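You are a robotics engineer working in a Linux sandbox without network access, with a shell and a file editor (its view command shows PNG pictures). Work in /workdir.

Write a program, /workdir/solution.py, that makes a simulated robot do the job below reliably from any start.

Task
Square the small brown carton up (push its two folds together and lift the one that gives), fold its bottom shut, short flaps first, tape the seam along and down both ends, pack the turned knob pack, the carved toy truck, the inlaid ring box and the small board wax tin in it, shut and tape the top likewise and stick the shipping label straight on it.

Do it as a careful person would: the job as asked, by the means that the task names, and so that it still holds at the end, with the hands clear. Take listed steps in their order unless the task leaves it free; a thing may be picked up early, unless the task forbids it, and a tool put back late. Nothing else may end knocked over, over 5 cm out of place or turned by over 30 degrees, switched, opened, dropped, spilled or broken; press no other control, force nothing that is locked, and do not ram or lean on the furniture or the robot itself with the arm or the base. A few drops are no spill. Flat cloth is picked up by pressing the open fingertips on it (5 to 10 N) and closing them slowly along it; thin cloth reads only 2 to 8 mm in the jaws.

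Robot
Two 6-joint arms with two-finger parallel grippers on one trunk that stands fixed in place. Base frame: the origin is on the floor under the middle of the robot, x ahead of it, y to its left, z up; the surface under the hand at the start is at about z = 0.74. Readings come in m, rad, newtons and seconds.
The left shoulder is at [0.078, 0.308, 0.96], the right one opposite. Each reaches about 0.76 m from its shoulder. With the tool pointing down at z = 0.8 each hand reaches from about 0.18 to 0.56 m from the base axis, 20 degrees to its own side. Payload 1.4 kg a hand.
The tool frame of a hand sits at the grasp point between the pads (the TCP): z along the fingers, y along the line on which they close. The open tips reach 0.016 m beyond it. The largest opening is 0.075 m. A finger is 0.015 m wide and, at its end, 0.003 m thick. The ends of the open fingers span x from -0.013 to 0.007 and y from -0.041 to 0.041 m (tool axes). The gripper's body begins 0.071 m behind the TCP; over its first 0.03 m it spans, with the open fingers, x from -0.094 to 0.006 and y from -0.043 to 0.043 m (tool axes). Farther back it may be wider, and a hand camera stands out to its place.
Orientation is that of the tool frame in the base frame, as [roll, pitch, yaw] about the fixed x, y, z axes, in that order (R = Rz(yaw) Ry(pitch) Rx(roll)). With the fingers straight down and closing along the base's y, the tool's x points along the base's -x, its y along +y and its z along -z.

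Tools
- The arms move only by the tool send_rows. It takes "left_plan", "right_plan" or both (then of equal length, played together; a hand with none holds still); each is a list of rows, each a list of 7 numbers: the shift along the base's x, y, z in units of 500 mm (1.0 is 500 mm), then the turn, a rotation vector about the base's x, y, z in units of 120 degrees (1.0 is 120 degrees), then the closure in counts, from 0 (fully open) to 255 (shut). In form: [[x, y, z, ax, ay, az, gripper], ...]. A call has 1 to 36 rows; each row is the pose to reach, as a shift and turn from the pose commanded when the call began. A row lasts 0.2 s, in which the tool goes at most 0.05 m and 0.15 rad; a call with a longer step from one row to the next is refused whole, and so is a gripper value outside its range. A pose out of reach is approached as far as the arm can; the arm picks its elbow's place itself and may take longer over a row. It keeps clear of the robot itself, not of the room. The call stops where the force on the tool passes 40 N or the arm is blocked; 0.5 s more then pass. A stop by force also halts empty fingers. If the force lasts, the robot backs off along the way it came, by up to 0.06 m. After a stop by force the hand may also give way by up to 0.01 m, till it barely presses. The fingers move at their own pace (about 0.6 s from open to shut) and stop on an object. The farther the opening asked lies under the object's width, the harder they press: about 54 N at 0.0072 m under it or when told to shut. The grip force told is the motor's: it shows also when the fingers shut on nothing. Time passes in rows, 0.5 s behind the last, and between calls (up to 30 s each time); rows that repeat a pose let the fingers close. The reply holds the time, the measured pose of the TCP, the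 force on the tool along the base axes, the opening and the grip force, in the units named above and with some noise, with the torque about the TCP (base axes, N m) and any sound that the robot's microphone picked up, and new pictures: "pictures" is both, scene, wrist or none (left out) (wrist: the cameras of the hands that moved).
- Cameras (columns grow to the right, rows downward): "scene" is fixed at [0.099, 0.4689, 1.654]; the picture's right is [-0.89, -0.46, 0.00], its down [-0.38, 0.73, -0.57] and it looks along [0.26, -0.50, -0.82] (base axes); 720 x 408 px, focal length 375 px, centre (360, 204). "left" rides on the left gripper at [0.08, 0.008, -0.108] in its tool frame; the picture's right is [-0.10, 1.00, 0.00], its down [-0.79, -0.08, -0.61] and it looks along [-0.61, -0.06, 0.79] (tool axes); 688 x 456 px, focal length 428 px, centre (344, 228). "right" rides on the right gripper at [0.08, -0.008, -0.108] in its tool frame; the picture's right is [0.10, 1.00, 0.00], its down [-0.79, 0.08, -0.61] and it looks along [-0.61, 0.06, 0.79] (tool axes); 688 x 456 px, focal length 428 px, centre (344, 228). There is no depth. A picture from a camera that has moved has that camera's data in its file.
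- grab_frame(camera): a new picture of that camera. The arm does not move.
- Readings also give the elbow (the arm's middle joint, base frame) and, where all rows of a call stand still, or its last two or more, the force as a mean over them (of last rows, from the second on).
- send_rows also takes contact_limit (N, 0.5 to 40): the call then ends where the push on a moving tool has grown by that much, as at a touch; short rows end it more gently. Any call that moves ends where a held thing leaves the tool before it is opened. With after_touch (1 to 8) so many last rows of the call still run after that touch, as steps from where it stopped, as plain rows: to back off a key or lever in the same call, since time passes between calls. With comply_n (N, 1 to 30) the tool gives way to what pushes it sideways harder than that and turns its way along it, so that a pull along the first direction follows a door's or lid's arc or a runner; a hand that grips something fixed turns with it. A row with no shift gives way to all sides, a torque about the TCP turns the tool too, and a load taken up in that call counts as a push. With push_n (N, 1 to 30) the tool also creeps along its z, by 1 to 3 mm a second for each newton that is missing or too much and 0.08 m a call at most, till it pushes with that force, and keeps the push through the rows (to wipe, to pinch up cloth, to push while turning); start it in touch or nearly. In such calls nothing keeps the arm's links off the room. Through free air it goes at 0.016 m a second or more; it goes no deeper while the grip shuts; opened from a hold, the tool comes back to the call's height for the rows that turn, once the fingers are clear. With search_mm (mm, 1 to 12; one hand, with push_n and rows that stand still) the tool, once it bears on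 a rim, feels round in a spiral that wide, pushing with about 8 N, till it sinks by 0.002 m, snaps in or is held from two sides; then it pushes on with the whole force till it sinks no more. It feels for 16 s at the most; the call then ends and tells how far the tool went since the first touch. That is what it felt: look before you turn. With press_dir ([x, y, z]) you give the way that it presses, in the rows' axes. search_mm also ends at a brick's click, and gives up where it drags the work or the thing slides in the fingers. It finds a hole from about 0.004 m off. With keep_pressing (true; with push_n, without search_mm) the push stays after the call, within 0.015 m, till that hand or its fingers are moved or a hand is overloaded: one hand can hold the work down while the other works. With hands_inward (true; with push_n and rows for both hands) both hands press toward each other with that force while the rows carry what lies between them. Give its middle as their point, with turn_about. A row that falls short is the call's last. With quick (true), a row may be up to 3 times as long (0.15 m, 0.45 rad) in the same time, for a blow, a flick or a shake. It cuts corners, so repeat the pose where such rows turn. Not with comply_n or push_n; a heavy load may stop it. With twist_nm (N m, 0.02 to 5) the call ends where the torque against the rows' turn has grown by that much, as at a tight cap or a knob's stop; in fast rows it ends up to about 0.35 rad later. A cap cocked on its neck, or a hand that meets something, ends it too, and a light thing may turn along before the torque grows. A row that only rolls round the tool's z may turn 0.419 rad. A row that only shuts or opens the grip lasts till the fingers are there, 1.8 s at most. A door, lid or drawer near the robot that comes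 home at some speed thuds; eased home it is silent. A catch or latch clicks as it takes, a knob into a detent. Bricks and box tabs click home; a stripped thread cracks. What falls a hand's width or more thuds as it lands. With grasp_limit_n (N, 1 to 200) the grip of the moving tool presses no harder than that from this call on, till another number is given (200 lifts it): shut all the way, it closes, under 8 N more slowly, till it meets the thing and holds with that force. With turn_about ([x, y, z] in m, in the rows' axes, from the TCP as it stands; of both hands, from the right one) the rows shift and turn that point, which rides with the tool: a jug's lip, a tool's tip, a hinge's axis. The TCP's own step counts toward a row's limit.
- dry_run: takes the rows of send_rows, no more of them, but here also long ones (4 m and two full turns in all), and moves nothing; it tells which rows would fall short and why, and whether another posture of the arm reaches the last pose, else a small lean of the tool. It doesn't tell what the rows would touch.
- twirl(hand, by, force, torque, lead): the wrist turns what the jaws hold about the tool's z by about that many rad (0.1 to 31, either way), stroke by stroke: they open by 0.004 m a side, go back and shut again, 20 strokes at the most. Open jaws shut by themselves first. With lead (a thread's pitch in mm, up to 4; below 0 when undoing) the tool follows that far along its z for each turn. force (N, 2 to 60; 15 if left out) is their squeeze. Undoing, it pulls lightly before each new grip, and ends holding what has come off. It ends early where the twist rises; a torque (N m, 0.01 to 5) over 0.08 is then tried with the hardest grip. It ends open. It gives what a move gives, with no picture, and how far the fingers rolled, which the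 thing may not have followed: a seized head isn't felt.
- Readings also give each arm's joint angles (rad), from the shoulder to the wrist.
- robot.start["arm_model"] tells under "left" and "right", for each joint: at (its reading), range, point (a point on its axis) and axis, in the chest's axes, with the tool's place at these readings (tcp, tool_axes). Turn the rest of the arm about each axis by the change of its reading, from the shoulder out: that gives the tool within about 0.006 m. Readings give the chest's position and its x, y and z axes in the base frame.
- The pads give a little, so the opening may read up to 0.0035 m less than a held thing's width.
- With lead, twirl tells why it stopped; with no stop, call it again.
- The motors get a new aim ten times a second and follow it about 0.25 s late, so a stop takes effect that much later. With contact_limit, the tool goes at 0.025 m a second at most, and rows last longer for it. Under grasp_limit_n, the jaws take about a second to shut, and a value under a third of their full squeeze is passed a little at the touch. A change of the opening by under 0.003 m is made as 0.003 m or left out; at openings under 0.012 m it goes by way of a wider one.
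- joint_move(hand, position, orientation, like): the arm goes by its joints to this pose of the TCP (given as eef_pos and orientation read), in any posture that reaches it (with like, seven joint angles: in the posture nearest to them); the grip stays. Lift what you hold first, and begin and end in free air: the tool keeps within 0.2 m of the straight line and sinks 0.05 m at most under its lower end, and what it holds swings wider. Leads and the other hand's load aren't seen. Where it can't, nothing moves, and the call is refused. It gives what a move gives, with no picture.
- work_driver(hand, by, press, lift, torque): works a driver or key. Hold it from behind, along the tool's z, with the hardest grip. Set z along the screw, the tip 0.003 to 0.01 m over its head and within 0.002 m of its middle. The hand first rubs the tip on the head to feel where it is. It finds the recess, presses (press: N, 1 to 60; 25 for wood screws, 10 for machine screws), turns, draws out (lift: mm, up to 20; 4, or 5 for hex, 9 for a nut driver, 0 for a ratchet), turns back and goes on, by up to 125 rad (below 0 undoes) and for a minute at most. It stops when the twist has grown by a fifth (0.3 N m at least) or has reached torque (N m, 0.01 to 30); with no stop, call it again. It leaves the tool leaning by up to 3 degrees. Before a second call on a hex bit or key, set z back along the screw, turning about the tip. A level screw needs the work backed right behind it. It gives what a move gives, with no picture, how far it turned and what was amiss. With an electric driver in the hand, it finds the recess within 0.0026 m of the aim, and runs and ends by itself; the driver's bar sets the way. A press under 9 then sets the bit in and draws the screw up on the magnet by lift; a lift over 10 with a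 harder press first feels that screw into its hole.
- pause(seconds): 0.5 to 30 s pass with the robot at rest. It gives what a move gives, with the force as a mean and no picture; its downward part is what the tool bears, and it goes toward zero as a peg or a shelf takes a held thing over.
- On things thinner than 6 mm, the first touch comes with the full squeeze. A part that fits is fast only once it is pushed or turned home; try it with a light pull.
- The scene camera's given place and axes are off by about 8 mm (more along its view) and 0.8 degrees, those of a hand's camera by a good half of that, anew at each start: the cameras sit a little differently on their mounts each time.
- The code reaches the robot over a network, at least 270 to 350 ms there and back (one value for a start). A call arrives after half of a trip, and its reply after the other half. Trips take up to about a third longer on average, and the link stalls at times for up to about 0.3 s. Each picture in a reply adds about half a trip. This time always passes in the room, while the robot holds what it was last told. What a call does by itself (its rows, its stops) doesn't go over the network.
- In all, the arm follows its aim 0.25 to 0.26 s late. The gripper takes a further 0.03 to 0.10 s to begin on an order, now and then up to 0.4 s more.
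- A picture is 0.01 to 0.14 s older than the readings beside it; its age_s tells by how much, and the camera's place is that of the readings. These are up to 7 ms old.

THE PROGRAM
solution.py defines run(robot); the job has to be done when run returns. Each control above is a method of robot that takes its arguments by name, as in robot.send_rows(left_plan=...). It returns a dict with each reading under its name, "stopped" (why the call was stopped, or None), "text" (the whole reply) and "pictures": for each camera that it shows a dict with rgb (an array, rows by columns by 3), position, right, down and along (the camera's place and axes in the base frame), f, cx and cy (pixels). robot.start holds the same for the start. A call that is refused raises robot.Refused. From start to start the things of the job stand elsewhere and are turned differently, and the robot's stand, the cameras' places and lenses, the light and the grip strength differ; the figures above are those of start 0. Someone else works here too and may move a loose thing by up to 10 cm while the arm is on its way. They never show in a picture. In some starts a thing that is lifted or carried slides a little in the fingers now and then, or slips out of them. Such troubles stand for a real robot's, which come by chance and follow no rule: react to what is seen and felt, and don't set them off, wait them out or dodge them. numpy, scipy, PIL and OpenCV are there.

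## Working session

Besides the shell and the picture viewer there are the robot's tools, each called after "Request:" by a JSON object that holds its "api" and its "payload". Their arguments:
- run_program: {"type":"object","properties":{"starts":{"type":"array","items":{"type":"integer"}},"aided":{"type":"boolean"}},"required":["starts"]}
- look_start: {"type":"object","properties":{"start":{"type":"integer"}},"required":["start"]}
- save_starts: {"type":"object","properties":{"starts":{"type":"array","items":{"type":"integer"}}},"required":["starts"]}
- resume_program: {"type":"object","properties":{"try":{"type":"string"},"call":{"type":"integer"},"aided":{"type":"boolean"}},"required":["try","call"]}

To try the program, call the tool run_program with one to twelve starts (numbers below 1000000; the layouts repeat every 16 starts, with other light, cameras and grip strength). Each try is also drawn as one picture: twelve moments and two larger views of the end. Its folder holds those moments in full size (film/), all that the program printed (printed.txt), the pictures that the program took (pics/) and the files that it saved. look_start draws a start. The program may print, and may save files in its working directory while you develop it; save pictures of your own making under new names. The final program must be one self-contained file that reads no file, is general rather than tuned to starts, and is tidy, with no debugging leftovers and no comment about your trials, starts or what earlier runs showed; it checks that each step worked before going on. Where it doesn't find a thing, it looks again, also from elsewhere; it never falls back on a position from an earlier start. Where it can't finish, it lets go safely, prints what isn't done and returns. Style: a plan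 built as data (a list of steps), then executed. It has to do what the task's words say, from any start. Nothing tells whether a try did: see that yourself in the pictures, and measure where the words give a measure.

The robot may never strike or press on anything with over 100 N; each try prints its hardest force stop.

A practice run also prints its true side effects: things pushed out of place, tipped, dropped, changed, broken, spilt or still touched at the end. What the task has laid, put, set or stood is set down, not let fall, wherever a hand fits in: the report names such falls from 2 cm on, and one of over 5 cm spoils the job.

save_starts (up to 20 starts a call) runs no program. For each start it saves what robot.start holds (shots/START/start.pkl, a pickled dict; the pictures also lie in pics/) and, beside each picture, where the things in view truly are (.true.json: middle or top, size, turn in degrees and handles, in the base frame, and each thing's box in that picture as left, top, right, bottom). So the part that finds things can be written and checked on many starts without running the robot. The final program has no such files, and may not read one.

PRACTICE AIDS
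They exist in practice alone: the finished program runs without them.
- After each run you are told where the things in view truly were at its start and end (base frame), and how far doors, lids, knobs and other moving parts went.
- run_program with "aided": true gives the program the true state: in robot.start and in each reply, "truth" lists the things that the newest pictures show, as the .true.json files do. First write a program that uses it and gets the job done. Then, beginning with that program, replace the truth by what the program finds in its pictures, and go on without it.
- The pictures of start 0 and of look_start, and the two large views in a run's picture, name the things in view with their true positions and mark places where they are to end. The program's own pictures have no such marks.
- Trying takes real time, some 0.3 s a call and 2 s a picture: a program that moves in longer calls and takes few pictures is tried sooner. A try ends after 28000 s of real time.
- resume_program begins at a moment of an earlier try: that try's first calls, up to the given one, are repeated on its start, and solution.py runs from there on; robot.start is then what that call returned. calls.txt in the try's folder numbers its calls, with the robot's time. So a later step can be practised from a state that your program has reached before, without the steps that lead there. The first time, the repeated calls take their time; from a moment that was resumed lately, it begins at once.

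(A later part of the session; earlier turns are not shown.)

```bash
cd /workdir && wc -l fin/*.py && cat fin/a_kin.py fin/b_bot.py
```

```text
   203 fin/a_kin.py
   218 fin/b_bot.py
    77 fin/c_things.py
   266 fin/d_see.py
   143 fin/e_find.py
   341 fin/f_holds.py
   183 fin/g_job.py
   156 fin/h_carry.py
   144 fin/i_carton.py
   110 fin/j_seal.py
    90 fin/k_pack.py
    91 fin/l_label.py
    63 fin/z_plan.py
  2085 total
"""Squares up a flat carton, shuts and tapes its bottom, packs it, shuts and tapes its top and labels it.

The work is listed in PLAN at the end of the file. Lengths are metres in the base frame. Places on a
thing are millimetres in that thing's Frame, and angles that are written out are degrees.
"""
import copy
import itertools
import math

import cv2
import numpy as np
from numpy.linalg import norm
from scipy.optimize import least_squares
from scipy.spatial.transform import Rotation

rad, deg = math.radians, math.degrees


class Trouble(Exception):
    """A step cannot go on."""


# ---------------------------------------------------------------- geometry

def V(*a): return np.array(a, float)
def unit(v): return np.asarray(v, float) / norm(v)
def rotv(v): return cv2.Rodrigues(np.asarray(v, float))[0]
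def logR(R): return Rotation.from_matrix(R).as_rotvec()
def sin(a): return math.sin(rad(a))
def cos(a): return math.cos(rad(a))
def heading(v): return deg(math.atan2(v[1], v[0]))
def wrap(a, period=360): return (a + period / 2) % period - period / 2
def Rx(a): c, s = cos(a), sin(a); return np.array([[1, 0, 0], [0, c, -s], [0, s, c]])
def Ry(a): c, s = cos(a), sin(a); return np.array([[c, 0, s], [0, 1, 0], [-s, 0, c]])
def Rz(a): c, s = cos(a), sin(a); return np.array([[c, -s, 0], [s, c, 0], [0, 0, 1]])


TABLE = 0.74
ZERO, UP, LEVEL = V(0, 0, 0), V(0, 0, 1), np.eye(3)
DOWN = np.diag(V(-1, 1, -1))
SIGNS = np.array(list(itertools.product((-1, 1), repeat=3)), float)
BALL = np.array([unit(v) for v in itertools.product((-1, 0, 1), repeat=3) if any(v)])


class Frame:
    """A place and a turn. Called with millimetres along its axes, it gives that point in the base frame."""

    def __init__(self, origin, R): self.origin, self.R = V(*origin), R
    def __call__(self, x=0, y=0, z=0): return self.origin + self.R @ V(x, y, z) / 1000
    def along(self, x=0, y=0, z=0): return self.R @ V(x, y, z)
    def local(self, p): return (p - self.origin) @ self.R * 1000
    def box(self, middle, size, turn=LEVEL): return self(*middle), self.R @ turn, V(*size) / 2000
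    def spot(self): return V(*self.origin[:2], heading(self.R[:, 0]))


def on_table(x, y, yaw=0): return Frame((x, y, TABLE), Rz(yaw))
def shifted(spot, x=0, y=0, turn=0): return V(*on_table(*spot)(x, y)[:2], spot[2] + turn)


def corners(boxes):
    """The eight corners of each box. A box is its middle, its axes and its half sizes."""
    return np.array([c + (SIGNS * h) @ A.T for c, A, h in boxes])


def outside(X, half):
    """The signed distance of points from a box about the origin."""
    d = np.abs(X) - half
    return np.sqrt((np.maximum(d, 0) ** 2).sum(-1)) + np.minimum(d.max(-1), 0)


def distance(X, boxes):
    """How far each point stays from the nearest of the boxes."""
    if not boxes: return np.ones(len(X))
    c, A, h = map(np.array, zip(*boxes))
    return outside((X - c[:, None]) @ A, h[:, None]).min(0)


def skin(boxes, gap=0.025):
    """Points along the edges of boxes."""
    return np.vstack([np.linspace(C[i], C[j], int(norm(C[i] - C[j]) / gap) + 2) for C in corners(boxes) for i, j in EDGES])


EDGES = [(i, j) for i in range(8) for j in range(i) if bin(i ^ j).count('1') == 1]

# ---------------------------------------------------------------- the arms

HANDS = ('left', 'right')
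SIDE = {'left': 1, 'right': -1}
OTHER = {'left': 'right', 'right': 'left'}
Q_LOW = V(-2.583, -1.536, 0.035, -1.536, 0.035, -2.059)
Q_HIGH = V(3.019, 2.059, 3.054, 1.536, 3.107, 2.059)
UPPER, FORE, FORE_UP, WRIST = 0.264, math.hypot(0.245, 0.06), math.atan2(0.06, 0.245), 0.074
WRIST_TO_TCP = V(0.044, 0, 0.1663)
TIP = V(-0.002, 0, 0.016)                       # the end of the shut fingers, in the tool frame
STIFF = V(65, 65, 65, 12, 10, 10)               # N m per rad by which a joint trails its aim
DRAG = V(4.5, 10, 8.5, 7.5, 6, 7) / 1000        # rad by which friction holds a joint back
SHELF = (V(-0.1, 0, 0.8335), LEVEL, V(0.265, 0.42, 0.0115))
MAST = (V(-0.3, 0, 0.8), LEVEL, V(0.268, 0.074, 0.45))
HULL = np.array([(x, side * y, z, r) for x, y, z, r in (      # the hand as the robot sees it when it keeps clear of itself
    (-40, 0, -115, 25), (-112, 0, -128, 17), (-78, 47, -45, 13), (-8, 49, -37, 12), (-47, 71, -100, 10), (88, 0, -109, 16),
    (44, 0, -133, 9), (-49, 27, -5, 9), (3, 29, 13, 8)) for side in {1, -1 if y else 1}]) / 1000


def shoulder(hand): return V(0.06, 0.3 * SIDE[hand], 0.96)


def tool(az=0, tilt=0, roll=0):
    """The tool leaning by tilt from straight down so that it points towards az, then rolled."""
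    return Rz(az) @ Ry(-tilt) @ DOWN @ Rz(roll)


def chain(hand, q):
    """The tool's place and turn, and a point on each joint's axis with that axis."""
    s, base = SIDE[hand], shoulder(hand)
    Z = Rz(-s * deg(q[0])); start = base + Z[:, 0] * 0.02
    elbow = start + Z @ V(math.sin(q[1]), 0, math.cos(q[1])) * UPPER
    a = q[1] + q[2] - math.pi / 2
    wrist = elbow + Z @ V(math.cos(a - FORE_UP), 0, -math.sin(a - FORE_UP)) * FORE
    A = Z @ Ry(deg(a + q[3]) - 90); B = A @ Rx(s * (deg(q[4]) - 90)); R = B @ Rz(s * deg(q[5])) @ DOWN
    ball = wrist - A[:, 2] * WRIST
    return (ball + R @ WRIST_TO_TCP, R, np.array([base, start, elbow, wrist, ball, ball]),
            np.array([V(0, 0, -s), Z[:, 1], Z[:, 1], Z[:, 1], s * A[:, 0], s * B[:, 2]]))


def fk(hand, q): return chain(hand, q)[:2]


def jacobian(hand, q, pt=ZERO):
    """How the tool point pt moves with each joint."""
    p, R, points, axes = chain(hand, q)
    return np.cross(axes, p + R @ pt - points).T


def ik(hand, p, R):
    """Joint angles, and the margin in rad to the nearest limit (negative: out of reach)."""
    s = SIDE[hand]; w = p - R @ WRIST_TO_TCP - shoulder(hand)
    yaw = math.atan2(w[1], w[0]); M = Rz(-deg(yaw)) @ R @ DOWN
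    swing = -math.asin(max(-1, min(1, M[1, 2]))); pitch = math.atan2(M[0, 2], M[2, 2])
    x = math.hypot(w[0], w[1]) - 0.02 + WRIST * math.sin(pitch); z = w[2] + WRIST * math.cos(pitch)
    d = math.hypot(x, z)
    bend = math.acos(max(-1, min(1, (d * d - UPPER ** 2 - FORE ** 2) / (2 * UPPER * FORE))))
    lift = math.atan2(x, z) - math.atan2(FORE * math.sin(bend), UPPER + FORE * math.cos(bend))
    q = V(-s * yaw, lift, bend + FORE_UP, pitch - lift - bend - FORE_UP + math.pi, s * swing + math.pi / 2,
          s * math.atan2(M[1, 0], M[1, 1]))
    return q, min((q - Q_LOW).min(), (Q_HIGH - q).min(), (UPPER + FORE - d - 0.01) * 6)


def links(hand, q):
    """The arm without its hand as balls: their middles and radii. The last is the motor that juts out of the wrist."""
    _, _, P, axes = chain(hand, q)
    middles = [P[2], 0.55 * P[2] + 0.45 * P[3], 0.22 * P[2] + 0.78 * P[3], P[3], P[4], P[4] + SIDE[hand] * axes[4] * 0.07]
    return np.array(middles), V(0.04, 0.05, 0.04, 0.045, 0.036, 0.038)


def balls(hand, q):
    """Arm and hand as the balls that the robot keeps clear of itself."""
    (p, R), (X, r) = fk(hand, q), links(hand, q)
    return np.vstack([X[:5], p + HULL[:, :3] @ R.T]), np.r_[r[:5], HULL[:, 3]]


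def arm_room(hand, q, boxes):
    """How far each of an arm's links stays from the boxes."""
    X, r = links(hand, q)
    return distance(X, boxes) - r


def leeway(hand, X, r):
    """How far an arm's balls stay from the robot's own body, beyond the gap that the robot keeps."""
    post = outside(X - shoulder(hand) + UP * 0.08, UP * 0.08) - 0.057
    return (np.minimum(distance(X, [SHELF, MAST]), post) - r).min() - 0.011


def apart(X, r, Y, s):
    """How far two arms' balls stay from each other, beyond the gap that the robot keeps."""
    return (norm(X[:, None] - Y, axis=2) - r[:, None] - s).min() - 0.016


def finger_points(gap, side):
    """Points on the skin of one finger, in the tool frame."""
    P = []
    for back in (0, 10, 20, 32, 44, 56, 70, 87):
        flare = min(3 + 0.18 * min(back, 20) + 0.65 * max(back - 20, 0), 30)
        for x in np.linspace(-max(9, 8 + back * 0.98), 6, 2 + back // 20):
            P += [(x, side * (gap * 500 + y), 16 - back) for y in (0, flare)]
    return np.array(P) / 1000


PALM = np.array([(x, y, z) for z in (-71, -101) for x in np.linspace(-94, 6, 6) for y in (-43, -22, 0, 22, 43)]
                + [(-44 + 31 * cos(a), 31 * sin(a), z) for z in (-120, -145, -170) for a in range(0, 360, 45)]
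                + [(x, 0, -128 + x / 8) for x in (0, 20, 40, 60)]
                + [(80 + x, y, -108 + z) for x in (-18, 18) for y in (-22, 22) for z in (-22, 8)]) / 1000
FINGER, FINGER_SIDE = np.vstack([finger_points(0, -1), finger_points(0, 1)]), np.repeat((-1, 1), len(finger_points(0, 1)))


def hand_points(gap):
    """Points on the skin of a hand, in the tool frame."""
    return np.vstack([FINGER + np.outer(FINGER_SIDE, V(0, gap / 2, 0)), PALM])


def counts(gap):
    """The closure that gives this opening, in mm."""
    return int(round(np.interp(gap, (0, 16.6, 27, 40, 45.6, 51, 61, 75), (255, 200, 160, 120, 100, 80, 50, 0))))

# ---------------------------------------------------------------- moving

class Way:
    """A waypoint: the tool point pt at p, the tool turned to R, the fingers gap mm open, exerting the force F at pt.

    None keeps what is. With joints, the way there is straight in joint angles rather than in space.
    """

    def __init__(self, p=None, R=None, gap=None, F=ZERO, pt=TIP, joints=False):
        self.p, self.R, self.gap, self.F, self.pt, self.joints = p, R, gap, V(*F), pt, joints

    def but(self, **changes):
        other = copy.copy(self); vars(other).update(changes)
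        return other

    def back(self, mm, up=0):
        """The same, drawn back along the tool and raised, without force."""
        return self.but(p=self.p + (UP * up - self.R[:, 2] * mm) / 1000, F=ZERO)

    def solve(self, hand): return ik(hand, self.p - self.R @ self.pt, self.R)


def joint_way(hand, q, gap=None): return Way(*fk(hand, q), gap, pt=ZERO, joints=True)


class Arm:
    """One arm: where it is meant to be, and the aim that puts it there in spite of soft joints and friction."""

    def __init__(self, hand, reply):
        self.hand = hand
        self.offset = np.zeros(6)       # true joint angles less the readings
        self.take(reply); self.reset(); self.release()
        self.opening = 75 if self.gap > 70 else 0

    def take(self, reply):
        self.read = V(*reply[self.hand + '_eef_pos']), Rotation.from_euler('xyz', reply[self.hand + '_orientation']).as_matrix()
        self.q_read = ik(self.hand, *self.read)[0]
        self.gap = reply[self.hand + '_finger_gap'] * 1000

    def reset(self):
        self.sent, self.q = self.read, self.q_read + self.offset
        self.slip, self.trim, self.push = np.zeros((3, 6))

    def release(self):
        self.load = None                # where a held weight acts, in the tool frame, and that weight
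        self.held = np.zeros((0, 3))    # points on a held thing, in the tool frame

    def holds(self): return self.load is not None and self.gap > 10

    def pose(self, pt=TIP):
        p, R = fk(self.hand, self.q_read + self.offset)
        return p + R @ pt, R

    def goal(self, pt=TIP):
        p, R = fk(self.hand, self.q)
        return Way(p + R @ pt, R, pt=pt)

    def give(self, q, pt, F): return jacobian(self.hand, q, pt).T @ F / STIFF

    def exerts(self, pt=TIP):
        """The force that the hand exerts at pt, from how far the joints trail their aim."""
        q = self.q_read + self.offset
        trail = ik(self.hand, *self.sent)[0] - self.q_read - self.slip * DRAG
        if self.load: trail -= self.give(q, self.load[0], UP * self.load[1])
        return np.linalg.lstsq(jacobian(self.hand, q, pt).T / (STIFF * DRAG)[:, None], trail / DRAG, rcond=None)[0]

    def solve(self, p, R, pt):
        q = ik(self.hand, p - R @ pt, R)[0]
        if norm(fk(self.hand, q)[0] + R @ pt - p) > 1e-4 or (q - self.offset < Q_LOW).any() or (q - self.offset > Q_HIGH).any():
            raise Trouble(f'the {self.hand} arm cannot reach {np.round(p, 3)}')
        return q

    def ends(self, way):
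        now = self.goal(way.pt)
        return now.p, now.R, now.p if way.p is None else way.p, now.R if way.R is None else way.R

    def count(self, way, step, turn):
        p0, R0, p1, R1 = self.ends(way)
        joints = abs(self.solve(p1, R1, way.pt) - self.q).max()
        return math.ceil(max(norm(p1 - p0) * 1000 / step, norm(logR(R1 @ R0.T)) / turn, joints / turn, 1) - 1e-6)

    def rows(self, way, n):
        p0, R0, p1, R1 = self.ends(way); turn = logR(R1 @ R0.T)
        q0, q1 = self.q, self.solve(p1, R1, way.pt)
        push0, push1 = self.push, self.give(q1, way.pt, way.F)
        if way.gap is not None: self.opening = way.gap
        rows = []
        for k in np.arange(1, n + 1) / n:
            q = q0 + (q1 - q0) * k if way.joints else self.solve(p0 + (p1 - p0) * k, rotv(turn * k) @ R0, way.pt)
            self.slip = np.clip(self.slip + (q - self.q) / 0.003, -1, 1)
            self.trim = self.trim * np.exp(-abs(q - self.q) / 0.015)
            self.q, self.push = q, push0 + (push1 - push0) * k
            aim = q - self.offset + self.slip * DRAG + self.push + self.trim
            if self.load: aim += self.give(q, self.load[0], UP * self.load[1])
            rows.append((*fk(self.hand, np.clip(aim, Q_LOW + 0.003, Q_HIGH - 0.003)), counts(self.opening)))
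        return rows


def clearance(hand, q, points, boxes, other=None):
    """How far an arm stays from the table and the boxes; the robot's own parts count with a 15 mm bonus."""
    p, R = fk(hand, q); X, r = balls(hand, q); P = p + points @ R.T
    own = min(leeway(hand, X, r), apart(X, r, *other) if other else 1)
    return min(own + 0.015, P[:, 2].min() - TABLE, distance(P, boxes).min(), arm_room(hand, q, boxes).min())


class Bot:
    """Both arms, and the calls that move them."""

    def __init__(self, robot):
        self.robot, self.reply = robot, robot.start
        self.arms = {hand: Arm(hand, robot.start) for hand in HANDS}
        self.left, self.right = self.arms.values()
        self.rng, self.heard = np.random.default_rng(0), ''
        self.near, self.sides = 0.35, (-0.6, 0.3)       # the table's near edge (x), and its right and left edges (y)

    def call(self, name, **args):
        self.reply = getattr(self.robot, name)(**args)
        if 'left_eef_pos' in self.reply:
            for arm in self.arms.values(): arm.take(self.reply)
        self.heard += ''.join(line for line in self.reply.get('text', '').splitlines() if line.startswith('heard'))
        return self.reply

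    def move(self, ways, step=30, turn=0.12, hold=0, **options):
        """Plays each hand's waypoints together, in rows of step mm. False where the robot stopped them."""
        ways = {self.arms[h]: w if isinstance(w, list) else [w] for h, w in ways.items()}
        rows, before = {a: [] for a in ways}, {a: dict(vars(a)) for a in ways}
        try:
            for k in range(max(map(len, ways.values()))):
                now = {a: w[k] for a, w in ways.items() if k < len(w)}
                n = max(a.count(w, step, turn) for a, w in now.items())
                for a in ways: rows[a] += a.rows(now[a], n) if a in now else rows[a][-1:] * n
        except Trouble:
            for a in ways: vars(a).update(before[a])
            raise
        short = [{a: (*a.sent, 0) for a in ways}]
        for row in zip(*rows.values()):
            pairs = {a: (p0, R0, p - p0, logR(R @ R0.T), grip) for (a, (p0, R0, _)), (p, R, grip) in zip(short[-1].items(), row)}
            n = math.ceil(max(max(norm(d) / 0.048, norm(t) / 0.145, 0.001) for _, _, d, t, _ in pairs.values()))
            short += [{a: (p + d * j / n, rotv(t * j / n) @ R, grip) for a, (p, R, d, t, grip) in pairs.items()} for j in range(1, n + 1)]
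        short = short[1:] + short[-1:] * hold
        for k in range(0, len(short), 36):
            part = short[k:k + 36]
            plans = {a.hand + '_plan': [[*map(float, (p - a.sent[0]) / 0.5), *map(float, logR(R @ a.sent[1].T) / rad(120)), grip]
                                        for p, R, grip in (row[a] for row in part)] for a in ways}
            self.call('send_rows', **plans, **options)
            if self.reply['stopped'] or 'out of reach' in self.reply['text']:
                for a in self.arms.values() if self.reply['stopped'] else ways: a.reset()
                for a in ways:
                    if f'({a.hand} hand): the held thing left' in (self.reply['stopped'] or ''): a.release()
                return False
            for a in ways: a.sent = part[-1][a][:2]
        return True

    def play(self, ways, **options):
        """Like move, where the work cannot go on after a stop."""
        if not self.move(ways, **options) and self.reply['stopped']: raise Trouble(self.reply['stopped'].split(';')[0])

    def settle(self, *hands, within=1.5, tries=2):
        """Takes out what is left between goal and readings, in free air."""
        for _ in range(tries):
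            off = [a for a in map(self.arms.get, hands) if norm(a.pose()[0] - a.goal().p) > within / 1000]
            if not off: return
            for a in off:
                miss = a.q - a.q_read - a.offset
                miss *= abs(miss) > 0.002
                slip = np.where(miss == 0, a.slip, np.sign(miss))
                a.trim, a.slip = a.trim + miss * (0.5 + 0.5 * (slip * a.slip > 0.5)), slip
            self.move({a.hand: Way() for a in off}, hold=1)

    def route(self, hand, goal, gap, boxes, wanted):
        """Joint postures that lead a hand to the posture goal, clear of the boxes and of the other arm.

        What the hand holds stays over the table.
        """
        arm = self.arms[hand]; other = balls(OTHER[hand], self.arms[OTHER[hand]].q)
        points = np.vstack([hand_points(gap / 1000), hand_points(arm.gap / 1000)[:len(FINGER)], arm.held])
        ends = [(fk(hand, q), clearance(hand, q, points, boxes, other)) for q in (arm.q, goal)]

        def free(q):
            p = fk(hand, q)[0]
            need = min([wanted] + [c - 0.004 + 0.15 * norm(p - p0) for (p0, _), c in ends])
            over_table = not arm.load or p[0] > min(self.near + 0.06, *(p0[0] - 0.01 for (p0, _), _ in ends))
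            return over_table and clearance(hand, q, points, boxes, other) > need

        def open_between(a, b): return all(map(free, np.linspace(a, b, int(abs(b - a).max() / 0.045) + 3)[1:-1]))

        def shortened(path):
            k = next(k for k in range(len(path) - 1, 0, -1) if k == 1 or open_between(path[0], path[k]))
            return [path[k]] + (shortened(path[k:]) if k + 1 < len(path) else [])

        def guesses(k):
            """Postures about k from the ends of the way, or that far above it."""
            (p, R), _ = ends[self.rng.integers(2)]
            q, margin = ik(hand, p + (UP - R[:, 2] * self.rng.uniform() + self.rng.normal(size=3) * 0.5) * k, rotv(self.rng.normal(size=3) * k * 2) @ R)
            yield arm.q + (goal - arm.q) * np.clip(self.rng.uniform(-0.3, 1.3), 0, 1) + V(0, -2.2, self.rng.uniform(-1, 1), 0, 0, 0) * k
            if margin > 0.08: yield from (q, q + (goal - arm.q) * self.rng.uniform(-0.6, 0.6) * (self.rng.random(6) < 0.5))

        if open_between(arm.q, goal): return [goal]
        trees = [[arm.q]], [[goal]]     # the free paths from each end
        for spread in np.linspace(0.02, 0.3, 300):
            for q in guesses(spread * self.rng.uniform(0.3, 1.5)):
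                if (q < Q_LOW + 0.08).any() or (q > Q_HIGH - 0.08).any() or not free(q): continue
                reached = []
                for paths in trees:
                    nearest = sorted(paths, key=lambda path: norm((path[-1] - q) * V(1, 1, 1, 0.6, 0.6, 0.4)))[:2]
                    path = next((path for path in nearest if open_between(path[-1], q)), None)
                    if path: paths.append(path + [q]); reached.append(path)
                if len(reached) == 2: return shortened(reached[0] + [q] + reached[1][::-1])
        raise Trouble(f'the {hand} hand finds no free way')

    def travel(self, hand, way, boxes, turn=0.13):
        """Takes a hand through free air to a waypoint."""
        arm = self.arms[hand]; gap = arm.opening if way.gap is None else way.gap
        for wanted in (0.025, 0.045, 0.06):
            path = self.route(hand, arm.solve(way.p, way.R, way.pt), gap, boxes, wanted)
            if self.move({hand: [joint_way(hand, q, gap) for q in path]}, step=45, turn=turn, hold=1): return
            if self.reply['stopped']: break
        raise Trouble(f'the {hand} hand was stopped on its way')
```

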